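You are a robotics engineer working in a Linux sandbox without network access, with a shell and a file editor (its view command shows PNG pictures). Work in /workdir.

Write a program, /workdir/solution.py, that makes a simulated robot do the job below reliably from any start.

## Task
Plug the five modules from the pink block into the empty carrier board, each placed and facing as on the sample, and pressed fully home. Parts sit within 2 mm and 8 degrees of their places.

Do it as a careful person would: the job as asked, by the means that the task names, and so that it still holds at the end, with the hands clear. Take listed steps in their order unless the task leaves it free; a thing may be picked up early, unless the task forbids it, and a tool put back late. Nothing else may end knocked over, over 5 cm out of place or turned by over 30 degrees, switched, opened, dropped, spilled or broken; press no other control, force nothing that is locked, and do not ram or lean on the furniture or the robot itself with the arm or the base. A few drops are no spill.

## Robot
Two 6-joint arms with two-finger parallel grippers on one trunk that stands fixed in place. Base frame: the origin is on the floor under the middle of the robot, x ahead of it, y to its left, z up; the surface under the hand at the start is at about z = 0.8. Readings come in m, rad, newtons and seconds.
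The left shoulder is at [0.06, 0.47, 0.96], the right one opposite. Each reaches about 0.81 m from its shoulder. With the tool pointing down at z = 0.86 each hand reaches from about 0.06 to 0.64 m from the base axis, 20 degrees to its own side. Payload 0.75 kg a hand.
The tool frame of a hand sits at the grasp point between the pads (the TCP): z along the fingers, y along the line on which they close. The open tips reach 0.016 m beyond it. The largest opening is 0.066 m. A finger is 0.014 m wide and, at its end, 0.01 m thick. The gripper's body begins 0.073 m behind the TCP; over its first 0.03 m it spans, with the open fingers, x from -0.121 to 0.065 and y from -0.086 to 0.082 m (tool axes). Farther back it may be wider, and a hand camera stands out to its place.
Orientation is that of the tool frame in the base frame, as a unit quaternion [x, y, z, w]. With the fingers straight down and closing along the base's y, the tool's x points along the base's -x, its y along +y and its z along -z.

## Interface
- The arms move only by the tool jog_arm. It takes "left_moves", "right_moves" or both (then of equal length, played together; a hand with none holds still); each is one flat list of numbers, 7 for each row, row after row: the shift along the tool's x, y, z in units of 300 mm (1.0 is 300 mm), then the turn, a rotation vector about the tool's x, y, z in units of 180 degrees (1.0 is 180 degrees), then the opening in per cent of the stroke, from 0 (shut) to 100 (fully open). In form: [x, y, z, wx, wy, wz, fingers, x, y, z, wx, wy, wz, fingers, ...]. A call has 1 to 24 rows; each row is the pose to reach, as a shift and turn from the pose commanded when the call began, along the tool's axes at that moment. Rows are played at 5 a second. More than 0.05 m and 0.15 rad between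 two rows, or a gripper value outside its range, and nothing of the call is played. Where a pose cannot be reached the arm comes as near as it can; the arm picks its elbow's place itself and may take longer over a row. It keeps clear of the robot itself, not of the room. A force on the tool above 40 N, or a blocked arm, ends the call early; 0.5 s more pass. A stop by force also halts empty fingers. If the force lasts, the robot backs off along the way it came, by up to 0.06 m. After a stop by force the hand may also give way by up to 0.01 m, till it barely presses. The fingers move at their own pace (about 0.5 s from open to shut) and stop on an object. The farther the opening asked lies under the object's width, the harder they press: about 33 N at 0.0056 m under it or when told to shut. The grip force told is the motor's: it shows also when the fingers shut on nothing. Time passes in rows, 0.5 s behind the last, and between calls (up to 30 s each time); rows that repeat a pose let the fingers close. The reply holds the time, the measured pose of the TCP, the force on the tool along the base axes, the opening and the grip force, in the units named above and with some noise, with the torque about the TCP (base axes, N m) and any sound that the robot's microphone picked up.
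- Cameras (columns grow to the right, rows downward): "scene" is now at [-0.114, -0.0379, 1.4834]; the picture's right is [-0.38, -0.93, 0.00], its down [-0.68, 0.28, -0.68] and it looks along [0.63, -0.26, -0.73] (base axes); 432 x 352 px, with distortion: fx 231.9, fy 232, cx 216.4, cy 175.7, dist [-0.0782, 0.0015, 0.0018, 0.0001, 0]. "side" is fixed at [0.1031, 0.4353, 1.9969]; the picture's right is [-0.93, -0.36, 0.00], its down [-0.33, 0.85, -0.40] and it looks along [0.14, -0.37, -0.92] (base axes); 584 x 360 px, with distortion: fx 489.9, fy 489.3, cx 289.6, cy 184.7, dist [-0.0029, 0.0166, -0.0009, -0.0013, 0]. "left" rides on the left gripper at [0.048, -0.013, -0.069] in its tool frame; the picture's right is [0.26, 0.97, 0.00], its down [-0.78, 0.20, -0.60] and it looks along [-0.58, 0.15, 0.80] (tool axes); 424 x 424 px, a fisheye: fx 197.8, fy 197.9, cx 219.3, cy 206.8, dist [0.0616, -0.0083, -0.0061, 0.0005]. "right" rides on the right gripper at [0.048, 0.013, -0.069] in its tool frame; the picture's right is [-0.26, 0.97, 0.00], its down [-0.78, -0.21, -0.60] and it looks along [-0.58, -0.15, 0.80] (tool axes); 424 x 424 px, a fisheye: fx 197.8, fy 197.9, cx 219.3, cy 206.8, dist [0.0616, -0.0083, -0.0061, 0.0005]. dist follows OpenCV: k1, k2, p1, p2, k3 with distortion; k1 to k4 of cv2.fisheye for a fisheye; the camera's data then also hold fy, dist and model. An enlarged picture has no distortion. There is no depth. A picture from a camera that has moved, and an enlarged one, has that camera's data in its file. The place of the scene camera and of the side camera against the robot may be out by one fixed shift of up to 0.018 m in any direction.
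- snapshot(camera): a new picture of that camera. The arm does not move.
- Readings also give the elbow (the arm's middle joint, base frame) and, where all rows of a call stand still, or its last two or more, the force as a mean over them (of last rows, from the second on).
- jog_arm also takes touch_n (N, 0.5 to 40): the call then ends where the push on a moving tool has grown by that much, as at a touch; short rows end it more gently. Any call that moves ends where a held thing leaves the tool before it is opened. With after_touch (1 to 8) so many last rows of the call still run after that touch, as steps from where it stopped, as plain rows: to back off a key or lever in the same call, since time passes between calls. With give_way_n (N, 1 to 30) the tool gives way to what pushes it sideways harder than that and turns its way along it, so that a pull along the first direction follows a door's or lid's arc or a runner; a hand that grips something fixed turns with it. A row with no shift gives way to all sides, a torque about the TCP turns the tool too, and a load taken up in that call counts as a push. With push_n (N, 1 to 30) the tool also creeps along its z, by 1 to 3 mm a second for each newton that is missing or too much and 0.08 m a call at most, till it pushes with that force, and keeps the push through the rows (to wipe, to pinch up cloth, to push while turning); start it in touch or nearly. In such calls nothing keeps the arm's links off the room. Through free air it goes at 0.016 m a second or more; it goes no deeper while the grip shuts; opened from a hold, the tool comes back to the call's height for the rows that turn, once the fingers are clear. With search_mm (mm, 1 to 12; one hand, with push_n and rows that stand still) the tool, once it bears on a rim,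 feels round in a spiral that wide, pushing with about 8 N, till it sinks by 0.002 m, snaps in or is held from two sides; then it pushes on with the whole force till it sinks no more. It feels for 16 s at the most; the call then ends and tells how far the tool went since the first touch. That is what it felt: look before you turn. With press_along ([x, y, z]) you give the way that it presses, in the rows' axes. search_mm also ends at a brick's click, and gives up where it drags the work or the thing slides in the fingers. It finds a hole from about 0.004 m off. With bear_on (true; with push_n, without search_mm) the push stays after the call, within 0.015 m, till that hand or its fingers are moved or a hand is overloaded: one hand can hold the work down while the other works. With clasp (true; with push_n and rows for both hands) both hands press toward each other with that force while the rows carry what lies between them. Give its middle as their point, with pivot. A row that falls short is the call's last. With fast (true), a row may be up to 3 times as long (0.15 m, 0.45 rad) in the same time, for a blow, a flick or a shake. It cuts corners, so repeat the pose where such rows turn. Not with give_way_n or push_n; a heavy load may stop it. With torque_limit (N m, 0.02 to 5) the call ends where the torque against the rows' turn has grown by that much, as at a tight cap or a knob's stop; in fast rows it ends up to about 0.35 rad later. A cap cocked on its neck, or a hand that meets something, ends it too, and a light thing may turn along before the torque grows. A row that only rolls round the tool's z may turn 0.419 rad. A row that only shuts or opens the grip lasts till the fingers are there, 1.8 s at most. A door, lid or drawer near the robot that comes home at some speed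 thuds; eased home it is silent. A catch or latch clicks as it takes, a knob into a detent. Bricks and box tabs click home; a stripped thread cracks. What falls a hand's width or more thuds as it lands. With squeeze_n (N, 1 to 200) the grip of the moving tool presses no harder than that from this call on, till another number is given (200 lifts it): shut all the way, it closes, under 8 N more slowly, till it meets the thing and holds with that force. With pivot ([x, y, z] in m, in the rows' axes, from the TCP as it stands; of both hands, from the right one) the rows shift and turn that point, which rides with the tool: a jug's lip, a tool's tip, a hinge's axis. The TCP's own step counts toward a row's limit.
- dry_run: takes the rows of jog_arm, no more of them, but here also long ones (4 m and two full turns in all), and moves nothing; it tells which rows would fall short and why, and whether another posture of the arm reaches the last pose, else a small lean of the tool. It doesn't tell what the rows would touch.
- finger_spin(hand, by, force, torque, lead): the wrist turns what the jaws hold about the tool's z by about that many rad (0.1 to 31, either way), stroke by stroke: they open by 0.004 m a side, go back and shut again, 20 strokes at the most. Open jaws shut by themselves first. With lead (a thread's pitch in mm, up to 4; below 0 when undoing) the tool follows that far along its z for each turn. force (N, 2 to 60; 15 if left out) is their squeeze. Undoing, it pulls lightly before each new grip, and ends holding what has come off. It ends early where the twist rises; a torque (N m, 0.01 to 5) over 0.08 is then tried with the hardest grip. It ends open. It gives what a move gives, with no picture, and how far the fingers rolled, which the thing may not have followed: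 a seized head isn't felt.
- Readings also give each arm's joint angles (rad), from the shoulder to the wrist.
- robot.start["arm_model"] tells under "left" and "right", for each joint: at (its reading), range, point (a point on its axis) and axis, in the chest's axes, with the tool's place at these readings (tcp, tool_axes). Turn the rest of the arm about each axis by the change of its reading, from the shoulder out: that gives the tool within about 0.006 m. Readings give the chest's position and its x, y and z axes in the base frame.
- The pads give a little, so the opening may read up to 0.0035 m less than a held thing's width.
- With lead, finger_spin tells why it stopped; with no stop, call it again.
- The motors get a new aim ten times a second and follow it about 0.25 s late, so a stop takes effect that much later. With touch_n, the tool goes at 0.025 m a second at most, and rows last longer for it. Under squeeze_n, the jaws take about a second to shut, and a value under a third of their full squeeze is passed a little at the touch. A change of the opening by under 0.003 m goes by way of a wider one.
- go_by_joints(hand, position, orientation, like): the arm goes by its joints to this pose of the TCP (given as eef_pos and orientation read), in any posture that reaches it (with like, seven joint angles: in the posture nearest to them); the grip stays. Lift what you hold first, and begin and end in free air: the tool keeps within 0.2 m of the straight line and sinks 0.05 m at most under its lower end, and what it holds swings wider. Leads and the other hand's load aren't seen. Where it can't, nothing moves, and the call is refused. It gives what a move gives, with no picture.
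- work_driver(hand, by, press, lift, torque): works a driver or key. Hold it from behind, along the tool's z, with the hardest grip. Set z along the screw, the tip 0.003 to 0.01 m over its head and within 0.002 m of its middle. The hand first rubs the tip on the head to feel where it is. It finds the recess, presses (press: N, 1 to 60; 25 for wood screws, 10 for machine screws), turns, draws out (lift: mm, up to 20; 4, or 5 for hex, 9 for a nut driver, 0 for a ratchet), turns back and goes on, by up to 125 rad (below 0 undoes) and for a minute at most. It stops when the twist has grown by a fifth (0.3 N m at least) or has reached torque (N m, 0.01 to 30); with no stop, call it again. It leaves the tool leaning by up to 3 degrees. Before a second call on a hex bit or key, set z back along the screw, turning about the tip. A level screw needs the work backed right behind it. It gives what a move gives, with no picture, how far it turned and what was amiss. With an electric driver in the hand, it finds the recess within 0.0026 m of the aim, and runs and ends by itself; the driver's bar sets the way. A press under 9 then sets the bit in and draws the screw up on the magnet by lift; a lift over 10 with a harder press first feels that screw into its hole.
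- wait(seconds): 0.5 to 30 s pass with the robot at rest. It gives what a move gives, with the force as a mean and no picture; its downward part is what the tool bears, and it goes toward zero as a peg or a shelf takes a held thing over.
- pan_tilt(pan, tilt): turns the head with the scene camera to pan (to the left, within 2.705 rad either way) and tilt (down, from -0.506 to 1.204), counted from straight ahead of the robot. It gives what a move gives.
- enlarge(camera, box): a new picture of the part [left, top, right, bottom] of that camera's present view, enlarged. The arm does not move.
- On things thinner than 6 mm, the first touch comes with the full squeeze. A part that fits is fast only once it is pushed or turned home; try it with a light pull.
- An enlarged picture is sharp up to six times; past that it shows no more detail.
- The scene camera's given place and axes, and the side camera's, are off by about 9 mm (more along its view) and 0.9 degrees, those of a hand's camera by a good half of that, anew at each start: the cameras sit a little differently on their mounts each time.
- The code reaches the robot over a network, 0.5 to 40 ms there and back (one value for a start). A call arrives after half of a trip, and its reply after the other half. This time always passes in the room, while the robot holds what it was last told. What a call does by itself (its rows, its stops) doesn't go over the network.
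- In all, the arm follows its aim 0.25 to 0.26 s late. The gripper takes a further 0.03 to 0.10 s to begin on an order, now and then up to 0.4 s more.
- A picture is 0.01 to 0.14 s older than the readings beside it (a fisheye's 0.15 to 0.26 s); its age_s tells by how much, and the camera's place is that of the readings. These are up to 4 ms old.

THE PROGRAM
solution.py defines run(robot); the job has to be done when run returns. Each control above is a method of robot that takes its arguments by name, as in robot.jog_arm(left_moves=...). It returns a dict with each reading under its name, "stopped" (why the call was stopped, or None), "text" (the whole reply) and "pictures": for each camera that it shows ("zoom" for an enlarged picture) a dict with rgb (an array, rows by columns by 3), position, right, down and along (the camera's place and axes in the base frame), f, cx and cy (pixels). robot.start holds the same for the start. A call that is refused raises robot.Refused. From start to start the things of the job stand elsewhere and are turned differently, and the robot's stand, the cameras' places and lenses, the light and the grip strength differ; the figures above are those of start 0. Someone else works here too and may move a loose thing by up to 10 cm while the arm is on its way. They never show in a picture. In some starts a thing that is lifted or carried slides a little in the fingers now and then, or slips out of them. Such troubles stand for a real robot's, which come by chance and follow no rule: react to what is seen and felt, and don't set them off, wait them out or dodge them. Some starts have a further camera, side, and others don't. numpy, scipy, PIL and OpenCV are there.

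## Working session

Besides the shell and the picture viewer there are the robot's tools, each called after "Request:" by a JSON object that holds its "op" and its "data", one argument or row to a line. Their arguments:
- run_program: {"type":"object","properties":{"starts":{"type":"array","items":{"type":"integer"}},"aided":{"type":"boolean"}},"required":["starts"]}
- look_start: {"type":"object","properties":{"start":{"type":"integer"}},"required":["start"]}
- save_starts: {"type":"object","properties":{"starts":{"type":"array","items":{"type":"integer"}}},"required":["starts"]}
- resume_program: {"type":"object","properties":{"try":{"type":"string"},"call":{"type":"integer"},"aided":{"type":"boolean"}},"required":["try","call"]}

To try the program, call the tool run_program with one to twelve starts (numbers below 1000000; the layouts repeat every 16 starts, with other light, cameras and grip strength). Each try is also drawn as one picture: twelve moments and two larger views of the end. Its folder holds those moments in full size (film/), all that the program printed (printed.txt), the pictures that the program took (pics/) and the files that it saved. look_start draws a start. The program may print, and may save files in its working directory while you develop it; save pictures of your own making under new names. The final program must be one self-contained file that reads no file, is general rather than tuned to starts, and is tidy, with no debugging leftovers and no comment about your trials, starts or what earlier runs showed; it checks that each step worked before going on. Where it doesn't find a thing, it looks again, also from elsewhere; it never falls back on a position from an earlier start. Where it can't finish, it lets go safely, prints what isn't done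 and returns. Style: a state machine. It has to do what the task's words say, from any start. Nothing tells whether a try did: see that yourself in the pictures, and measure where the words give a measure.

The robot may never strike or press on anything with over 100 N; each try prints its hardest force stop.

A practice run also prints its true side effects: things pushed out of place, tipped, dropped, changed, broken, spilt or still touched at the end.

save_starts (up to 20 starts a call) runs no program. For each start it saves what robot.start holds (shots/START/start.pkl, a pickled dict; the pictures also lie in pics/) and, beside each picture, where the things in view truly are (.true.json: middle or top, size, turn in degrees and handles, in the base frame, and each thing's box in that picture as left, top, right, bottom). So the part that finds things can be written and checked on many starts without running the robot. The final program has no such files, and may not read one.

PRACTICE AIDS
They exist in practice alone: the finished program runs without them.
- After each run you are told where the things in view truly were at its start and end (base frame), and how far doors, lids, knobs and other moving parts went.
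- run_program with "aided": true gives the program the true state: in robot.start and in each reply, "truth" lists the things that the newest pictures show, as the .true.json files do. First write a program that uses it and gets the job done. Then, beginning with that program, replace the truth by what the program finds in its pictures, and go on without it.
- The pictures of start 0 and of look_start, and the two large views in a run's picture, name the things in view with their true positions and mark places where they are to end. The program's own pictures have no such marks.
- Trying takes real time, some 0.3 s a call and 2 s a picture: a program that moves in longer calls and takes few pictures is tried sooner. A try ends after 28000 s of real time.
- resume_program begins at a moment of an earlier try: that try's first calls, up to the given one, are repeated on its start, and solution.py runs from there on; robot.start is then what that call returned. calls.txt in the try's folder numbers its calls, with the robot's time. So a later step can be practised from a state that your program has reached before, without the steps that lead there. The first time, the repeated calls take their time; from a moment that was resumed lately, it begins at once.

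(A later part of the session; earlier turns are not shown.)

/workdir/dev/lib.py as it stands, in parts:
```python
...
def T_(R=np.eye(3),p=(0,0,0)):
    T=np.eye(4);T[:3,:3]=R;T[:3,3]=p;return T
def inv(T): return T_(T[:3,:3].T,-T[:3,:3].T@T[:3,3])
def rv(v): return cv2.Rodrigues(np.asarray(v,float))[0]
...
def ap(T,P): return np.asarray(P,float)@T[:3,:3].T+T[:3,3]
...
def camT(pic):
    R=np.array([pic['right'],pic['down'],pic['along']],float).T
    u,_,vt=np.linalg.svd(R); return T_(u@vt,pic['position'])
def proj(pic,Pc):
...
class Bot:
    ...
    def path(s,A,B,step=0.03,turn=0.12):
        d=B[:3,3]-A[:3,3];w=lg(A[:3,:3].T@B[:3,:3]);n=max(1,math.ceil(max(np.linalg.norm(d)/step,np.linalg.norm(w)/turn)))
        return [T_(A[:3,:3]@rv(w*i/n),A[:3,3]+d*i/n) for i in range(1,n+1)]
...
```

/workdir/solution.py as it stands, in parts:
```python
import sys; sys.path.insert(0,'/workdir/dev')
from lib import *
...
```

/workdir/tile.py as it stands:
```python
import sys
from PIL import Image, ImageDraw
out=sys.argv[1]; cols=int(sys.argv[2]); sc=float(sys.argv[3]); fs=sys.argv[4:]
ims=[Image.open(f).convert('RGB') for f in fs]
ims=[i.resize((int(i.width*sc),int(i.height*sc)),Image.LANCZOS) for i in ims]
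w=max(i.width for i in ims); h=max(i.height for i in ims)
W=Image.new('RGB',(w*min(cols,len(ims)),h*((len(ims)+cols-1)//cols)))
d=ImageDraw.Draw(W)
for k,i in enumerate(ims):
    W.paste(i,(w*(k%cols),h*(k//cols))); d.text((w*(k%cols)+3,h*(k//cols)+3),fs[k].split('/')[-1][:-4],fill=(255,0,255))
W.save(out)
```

Request:
{"op": "run_program", "data": {
  "starts": [0],
  "aided": true
}}

```text
start 0: the program ran to its end; ended at 40 s after 59 calls; force stops 1, the hardest at 40 N; side effects: none; picture: runs/004_start0/film.png
truly, at the start (base frame, m): purple controller module middle [0.34, -0.213, 0.808], turned -92.0 degrees; green radio module middle [0.286, -0.076, 0.808], turned 161.0 degrees; red thumbstick module middle [0.41, -0.169, 0.819], turned 124.0 degrees; blue screen module middle [0.292, -0.011, 0.807], turned -132.0 degrees; yellow keypad module middle [0.487, -0.026, 0.81], turned -149.0 degrees; pink antistatic block middle [0.378, -0.066, 0.804], turned -90.0 degrees; flux brush middle [0.55, 0.0, 0.808], turned -90.0 degrees; white trackball middle [0.413, -0.242, 0.818], turned -110.0 degrees; black parts tray middle [0.413, -0.242, 0.808], turned -110.0 degrees; sponge middle [0.65, 0.02, 0.816]; bench cloth middle [0.623, 0.238, 0.801]; small green lead board middle [0.63, -0.15, 0.804], turned -90.0 degrees
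truly, at the end (base frame, m): purple controller module middle [0.34, -0.213, 0.808], turned -92.0 degrees; green radio module middle [0.286, -0.076, 0.808], turned 161.0 degrees; red thumbstick module middle [0.41, -0.169, 0.819], turned 124.0 degrees; blue screen module middle [0.292, -0.011, 0.807], turned -132.0 degrees; yellow keypad module middle [0.487, -0.026, 0.81], turned -149.0 degrees; white trackball middle [0.413, -0.242, 0.818], turned -110.0 degrees; black parts tray middle [0.413, -0.242, 0.808], turned -110.0 degrees; pink antistatic block middle [0.378, -0.066, 0.804], turned -90.0 degrees; direction pad middle [0.586, -0.537, 0.827], turned to 0.0 degrees (shut 0.0, open 5.0); flux brush middle [0.55, 0.0, 0.808], turned -90.0 degrees; gamepad front shell middle [0.586, -0.556, 0.814], turned -90.0 degrees; thumbstick cap middle [0.664, -0.52, 0.811], turned -90.0 degrees; sponge middle [0.65, 0.02, 0.816]; gamepad back shell middle [0.575, -0.713, 0.821], turned -90.0 degrees; bench cloth middle [0.623, 0.238, 0.801]; solder reel middle [0.697, -0.28, 0.813], turned -90.0 degrees
truly, parts that move: direction pad turns from 0 (shut) to 5 (open) degrees: 0 at the start, 0 to 0 on the way, 0 at the end
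{'purple': array([ 0.34 , -0.213,  0.808]), 'green': array([ 0.286, -0.076,  0.808]), 'red': array([ 0.41 , -0.169,  0.819]), 'blue': array([ 0.292, -0.011,  0.807]), 'yellow': array([ 0.487, -0.026,  0.81 ])}
STOP stopped in row 8 (left hand): the force on the tool passed its limit at 40 N (the readings are from after the stop); the commanded pose is now the measured one
[0.399, 0.0729, 0.9303] [0.862, 1.026, 0.0, 0.358, 0.007, 2.065, 0.25]
[0.3897, 0.1497, 0.9376] [0.733, 0.597, 0.0, 1.126, 0.089, 1.698, 0.271]
[0.2849, 0.0395, 0.9216] [1.131, 0.815, 0.0, 0.81, -0.108, 1.895, 0.194]
[0.3021, -0.2775, 0.8605] [0.724, 0.478, 0.0, 1.738, -0.082, 1.581, -0.12]
[0.3593, -0.3081, 0.8656] [0.7, 0.476, 0.0, 1.717, -0.353, 1.517, -0.49]
[0.2626, -0.1988, 0.8608] [0.867, 0.553, 0.0, 1.602, 0.105, 1.641, 0.141]
[0.2623, -0.1285, 0.8616] [1.077, 0.735, 0.0, 1.264, -0.086, 1.803, -0.131]
0.0661 0.2
0.0402 0.0
0.0202 0.1
0.0001 26.0
0.0661 0.1
0.0399 0.2
0.0203 0.1
0.0 26.1
```

```bash
cd /workdir; R=$(ls -d runs/* | tail -1); python3 tile.py v/t.png 5 0.9 $(ls $R/pics/*zoom.png | head -25); python3 tile.py v/t2.png 4 1.1 $(ls $R/pics/*zoom.png | tail -n 8)
```

```text
(no output)
```

View /workdir/v/t.png

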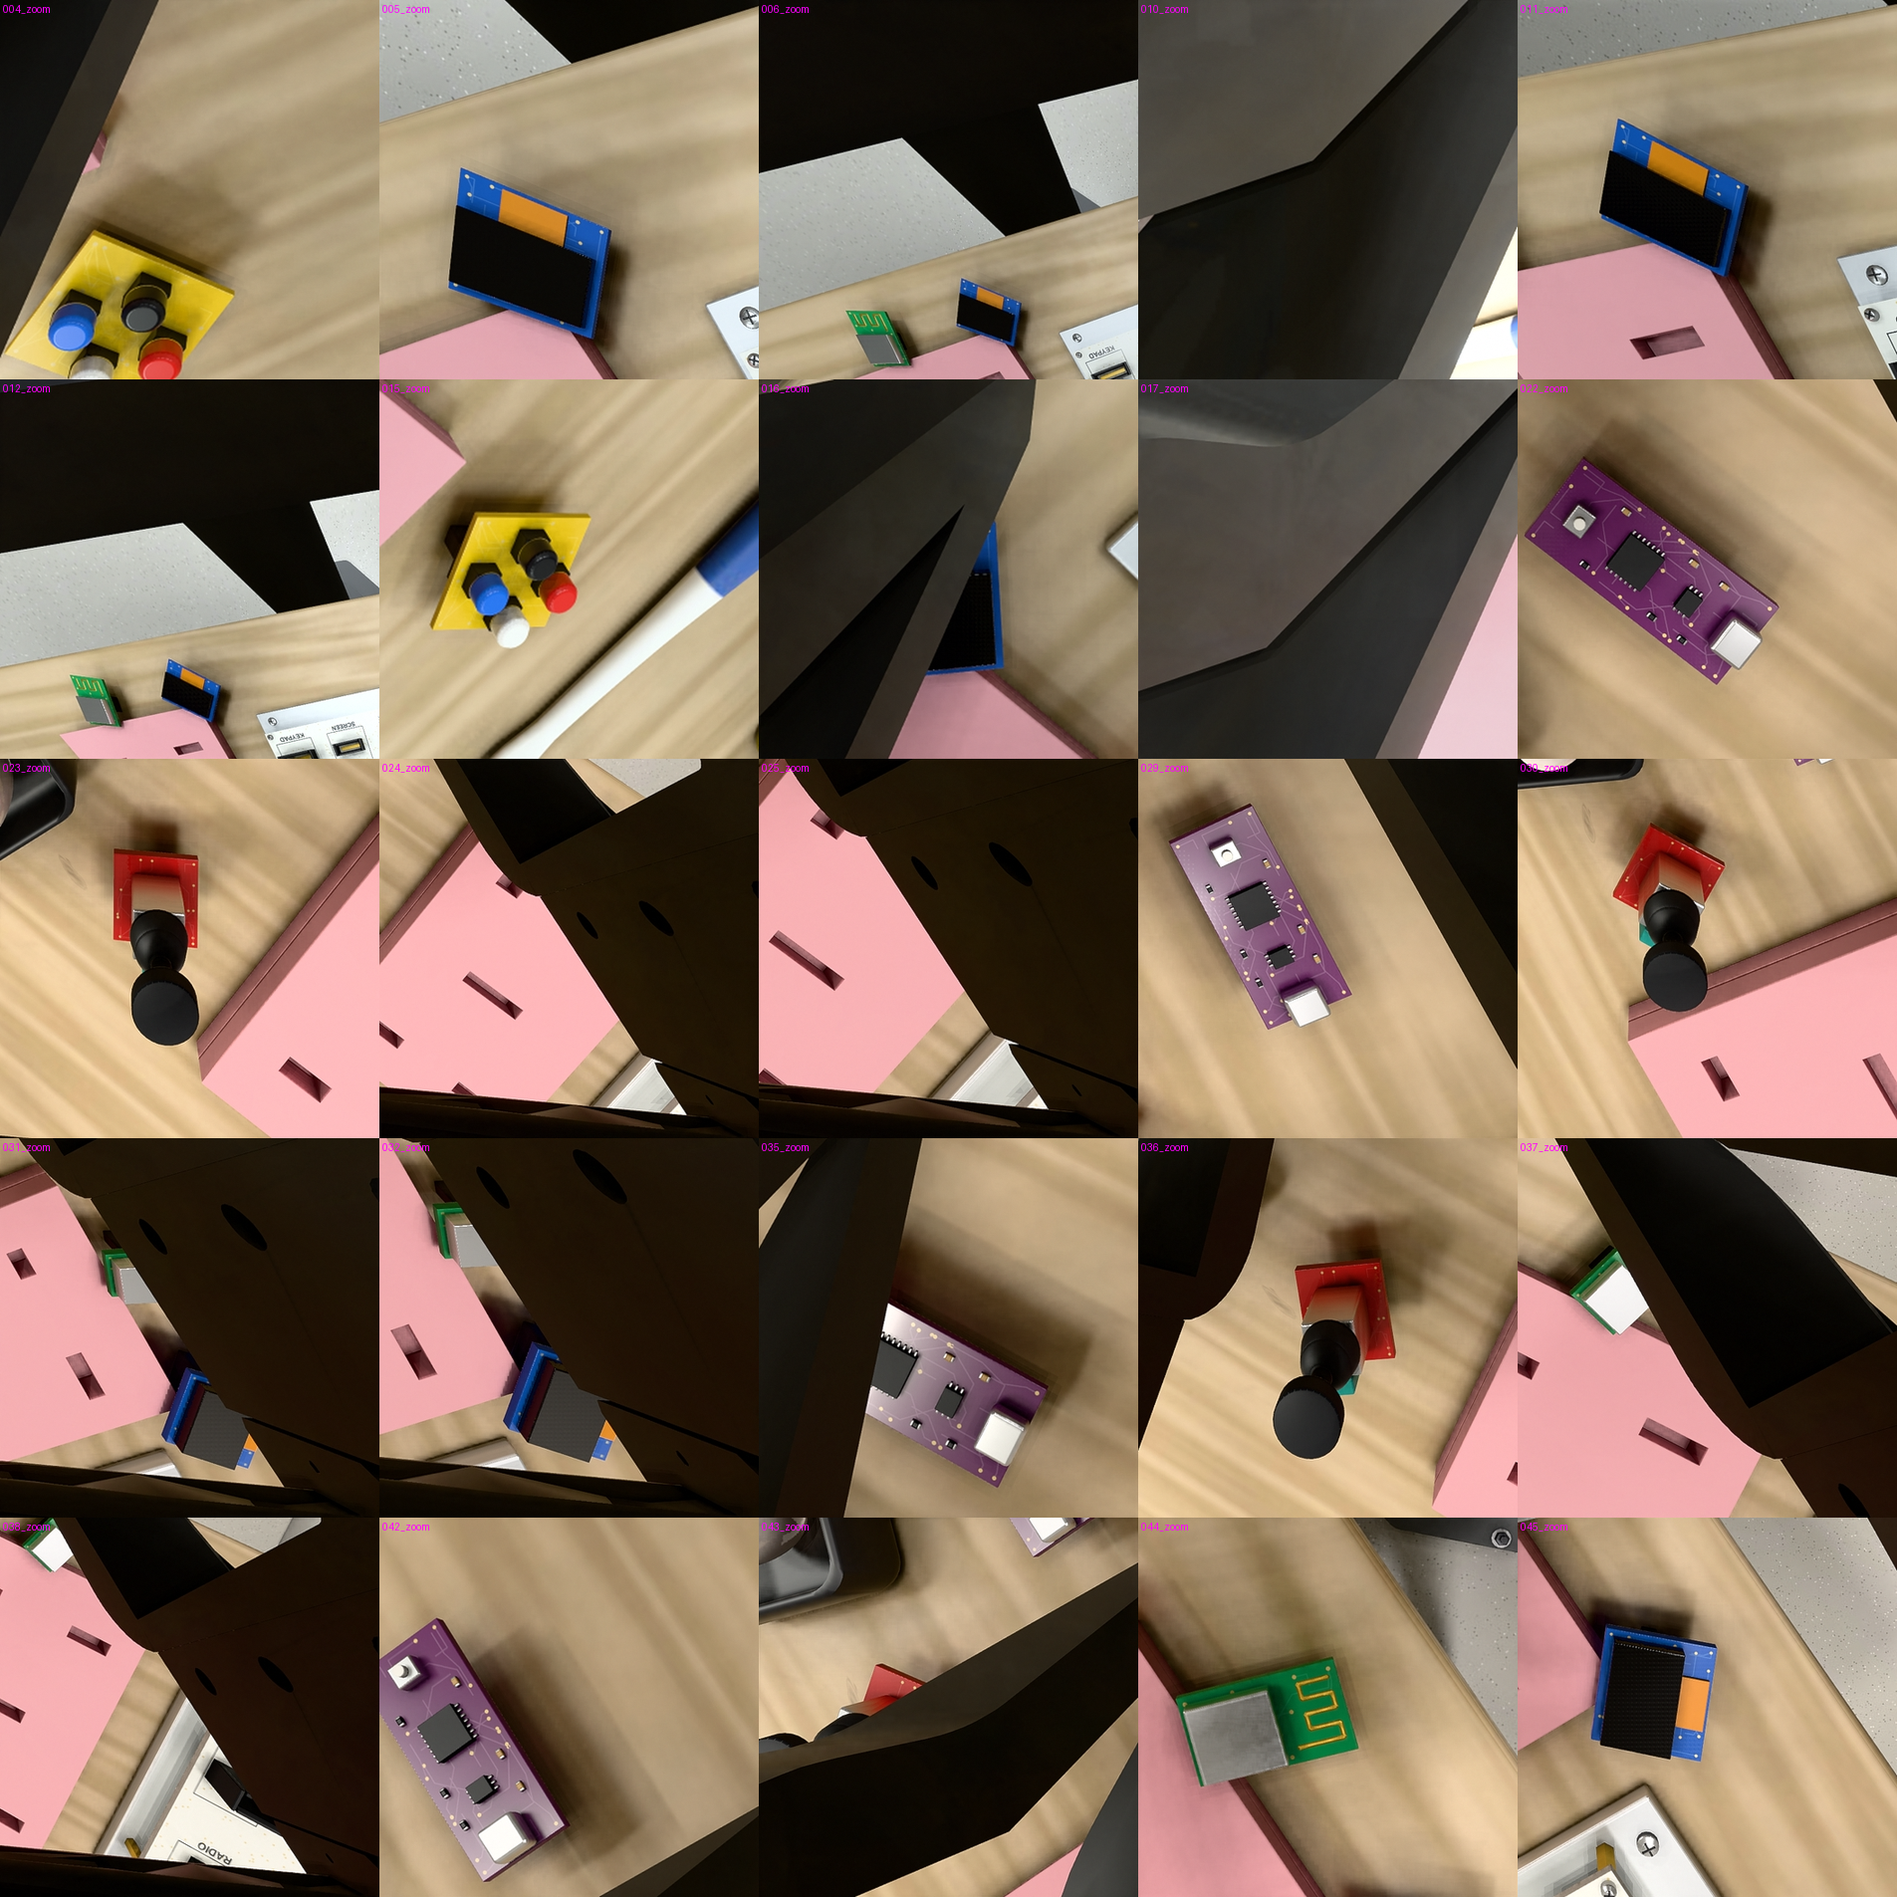

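View /workdir/v/t2.png

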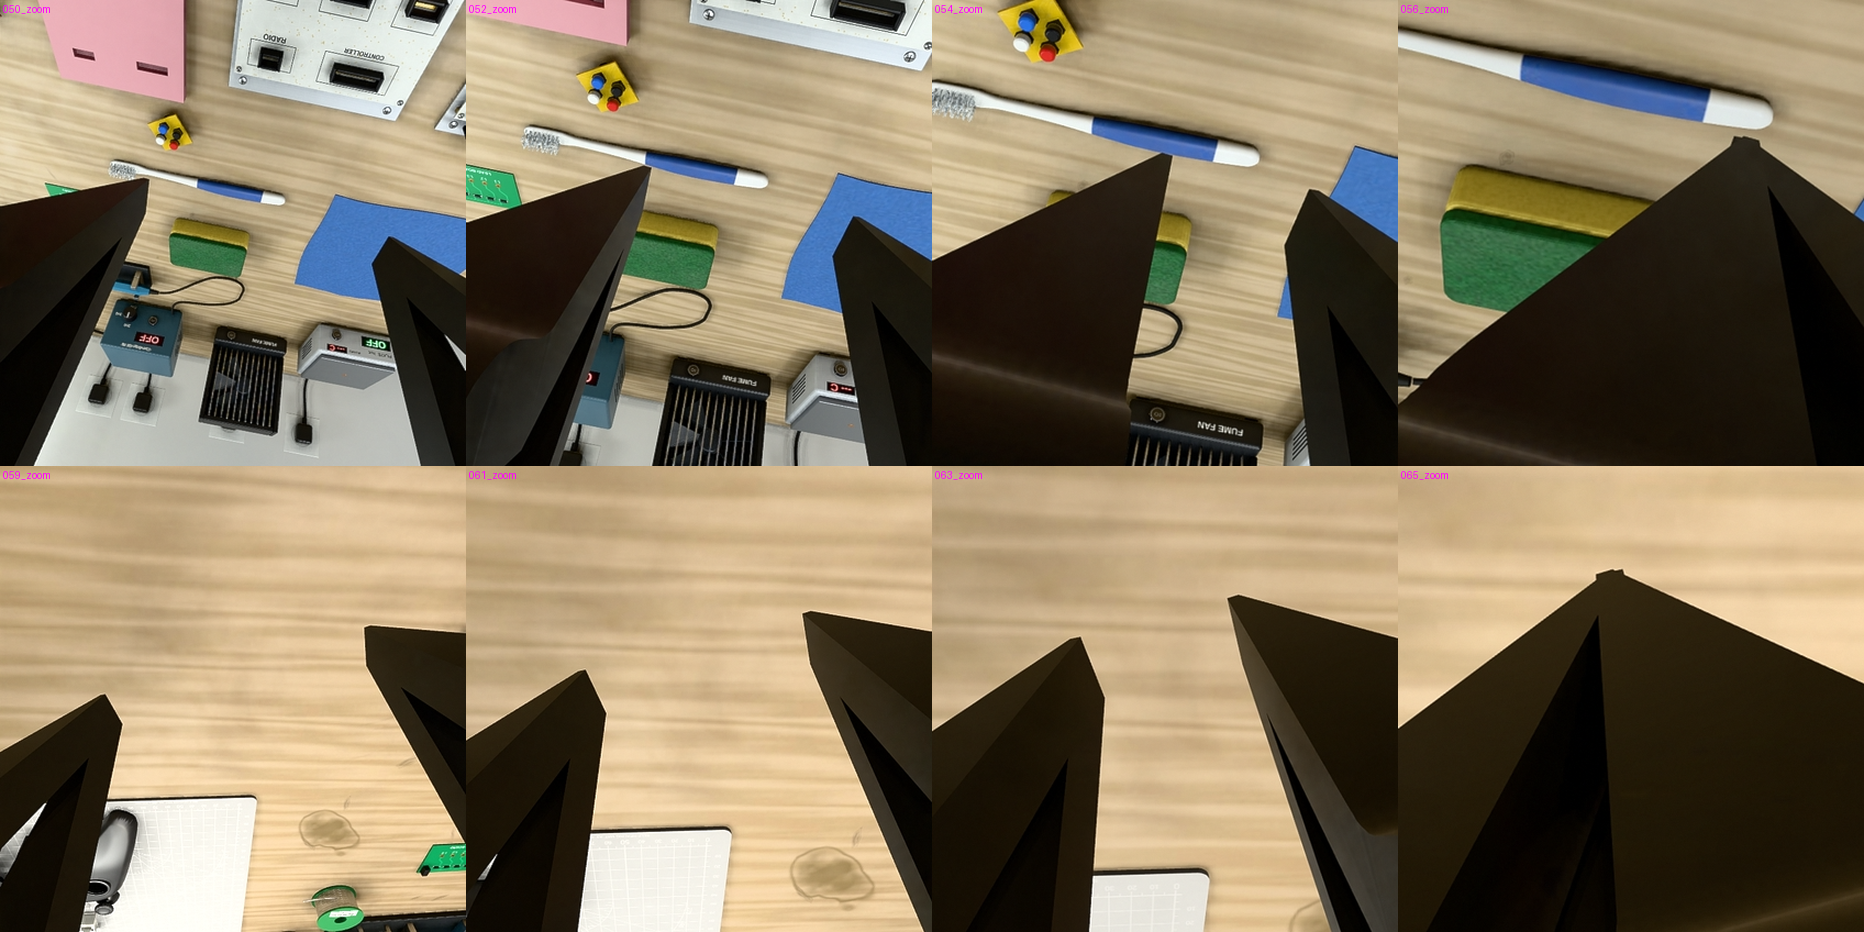

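```bash
cd /workdir; python3 -c "
import pickle,numpy as np
L=pickle.load(open('runs/004_start0/log.pkl','rb'))
for n,k,r,c,t in L[:22]:
    if n=='jog_arm':
        h='left' if 'left_moves' in k else 'right'
        print(h,c[h][:3,3].round(3),r[h+'_eef_pos'],r[h+'_joint angles'],r[h+'_force'],r['stopped'], r['text'].split('\n')[0])
        if r['stopped']: print(r['text'])
"; cat runs/004_start0/pics/0{50,52,54,56}_zoom.json
```

```text
right [ 0.25 -0.35  1.08] [0.2516, -0.3492, 1.078] [0.559, -0.429, 0.0, 1.934, 0.005, 1.648, 0.56] [8.6, 7.2, 7.1] None t: 2.0
left [0.42 0.1  0.86] [0.399, 0.0729, 0.9303] [0.862, 1.026, 0.0, 0.358, 0.007, 2.065, 0.25] [3.7, -4.5, -5.4] stopped in row 8 (left hand): the force on the tool passed its limit at 40 N (the readings are from after the stop); the commanded pose is now the measured one t: 4.2
t: 4.2
left_eef_pos: [0.399, 0.0729, 0.9303]
left_orientation: [0.298, 0.942, 0.078, -0.131]
left_force: [3.7, -4.5, -5.4]
left_ft_torque: [-0.07, 0.05, -0.02]
left_finger_gap: 0.0661
left_grasp_force: 0.0
left_joint angles: [0.862, 1.026, 0.0, 0.358, 0.007, 2.065, 0.25]
left_elbow: [0.2511, 0.2526, 1.0661]
left hand out of reach, approached as far as the arm can: row 7 (row 7: joint 5 at its end (1 is at the shoulder); short by 0.014 m and 0.122 rad)
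right_eef_pos: [0.2514, -0.3493, 1.0779]
right_orientation: [0.001, 1.0, -0.001, -0.004]
right_force: [0.0, -1.6, -1.5]
right_ft_torque: [0.0, 0.15, 0.05]
right_finger_gap: 0.0661
right_grasp_force: 0.1
right_joint angles: [0.559, -0.431, 0.0, 1.934, 0.003, 1.648, 0.56]
right_elbow: [0.0003, -0.5082, 1.2577]
left joints allow a turn about the tool's z of: [3.316, -2.793]
chest position: [-0.0, 0.0001, 0.96]
chest axes: [[1.0, 0.0, 0.0], [0.0, 1.0, 0.0], [0.0, 0.0, 1.0]]
head pan, tilt: [-0.387, 0.824]
stops so far: 1, the hardest at 40 N
stopped in row 8 (left hand): the force on the tool passed its limit at 40 N (the readings are from after the stop); the commanded pose is now the measured one
left [0.44 0.18 0.86] [0.3897, 0.1497, 0.9376] [0.733, 0.597, 0.0, 1.126, 0.089, 1.698, 0.271] [3.9, -4.6, 4.9] None t: 6.6
left [0.3  0.12 0.86] [0.2849, 0.0395, 0.9216] [1.131, 0.815, 0.0, 0.81, -0.108, 1.895, 0.194] [-12.1, 23.0, -1.8] None t: 9.4
left [0.33 0.2  1.  ] [0.2428, 0.1429, 1.0288] [1.187, -0.112, 0.0, 1.845, -0.258, 1.161, 1.677] [6.2, -13.2, 4.4] None t: 12.8
right [ 0.3  -0.28  0.86] [0.3021, -0.2775, 0.8605] [0.724, 0.478, 0.0, 1.738, -0.082, 1.581, -0.12] [3.1, 2.3, 5.0] None t: 16.3
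{"position": [0.269, 0.058, 1.0807], "right": [-0.1181, 0.9711, -0.2075], "down": [0.5639, 0.2377, 0.7909], "along": [0.8173, -0.0235, -0.5757], "f": 323.9, "cx": 215.0, "cy": 237.3, "age_s": 0.198}{"position": [0.2689, 0.0579, 1.0808], "right": [-0.1192, 0.9714, -0.2049], "down": [0.5672, 0.2361, 0.789], "along": [0.8149, -0.0222, -0.5792], "f": 452.2, "cx": 214.1, "cy": 240.8, "age_s": 0.189}{"position": [0.269, 0.0578, 1.0808], "right": [-0.1192, 0.9714, -0.2051], "down": [0.567, 0.2363, 0.7891], "along": [0.815, -0.0222, -0.579], "f": 616.1, "cx": 214.7, "cy": 246.4, "age_s": 0.19}{"position": [0.2691, 0.0578, 1.0806], "right": [-0.1193, 0.9714, -0.205], "down": [0.5669, 0.2362, 0.7892], "along": [0.815, -0.0221, -0.5789], "f": 926.6, "cx": 215.9, "cy": 260.3, "age_s": 0.191}
```

View /workdir/runs/004_start0/film.png

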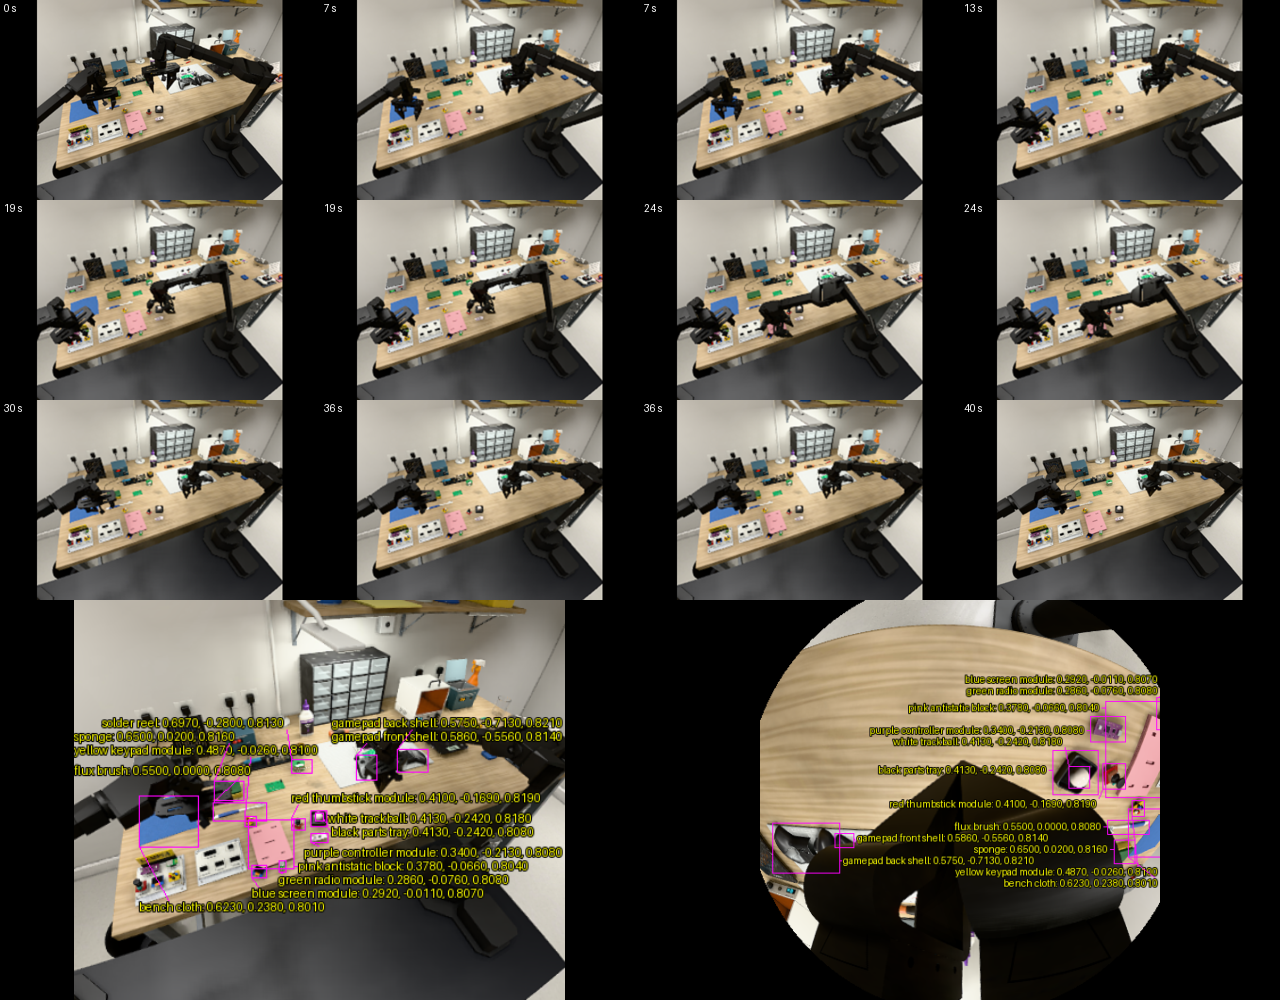

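```bash
cd /workdir; cat > dev/rect.py <<'EOF'
import sys; sys.path.insert(0,'/workdir/dev')
from lib import *
def pics(run,tag=None):
    L=pickle.load(open(f'/workdir/runs/{run}/log.pkl','rb'));out=[]
    for i,(n,k,r,c,t) in enumerate(L):
        if n=='enlarge' and (tag is None or t==tag): p=r['pictures']['zoom'];p['i']=i;out.append(p)
    return out
def rectify(pic,Tco,z,ext,s):
    """top view of plane z of the object frame; ext=(hx,hy) mm; s px/mm"""
    xs=np.arange(-ext[0]*s,ext[0]*s+1)/s; ys=-np.arange(-ext[1]*s,ext[1]*s+1)/s
    X,Y=np.meshgrid(xs,ys);P=np.c_[X.ravel(),Y.ravel(),np.full(X.size,z)]*1e-3
    uv=proj(pic,ap(Tco,P)).astype(np.float32)
    return cv2.remap(pic['rgb'],uv[:,0].reshape(X.shape),uv[:,1].reshape(X.shape),cv2.INTER_CUBIC)
def grid(im,ext,s,step=10):
    im=im.copy();ov=im.copy()
    for x in range(-ext[0]//step*step,ext[0]+1,step):
        u=int((x+ext[0])*s);cv2.line(ov,(u,0),(u,im.shape[0]),(255,0,255),1);cv2.putText(im,str(x),(u+2,12),0,0.4,(255,0,255))
    for y in range(-ext[1]//step*step,ext[1]+1,step):
        v=int((ext[1]-y)*s);cv2.line(ov,(0,v),(im.shape[1],v),(255,0,255),1);cv2.putText(im,str(y),(2,v-2),0,0.4,(255,0,255))
    return cv2.addWeighted(im,0.7,ov,0.3,0)
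def wr(n,im): cv2.imwrite('/workdir/v/'+n+'.png',im[:,:,::-1])
EOF
python3 - <<'EOF'
import sys; sys.path.insert(0,'/workdir/dev')
from rect import *
P=pics('003_start0','carrier')
W=T_(rv([0,0,-np.pi/2]),[0.378,0.085,0.812])
ims=[grid(rectify(P[i],inv(camT(P[i]))@W,0,(90,80),5),(90,80),5) for i in (5,6,3,4)]
wr('t',np.vstack([np.hstack(ims[:2]),np.hstack(ims[2:])]))
EOF
```

```text
(no output)
```

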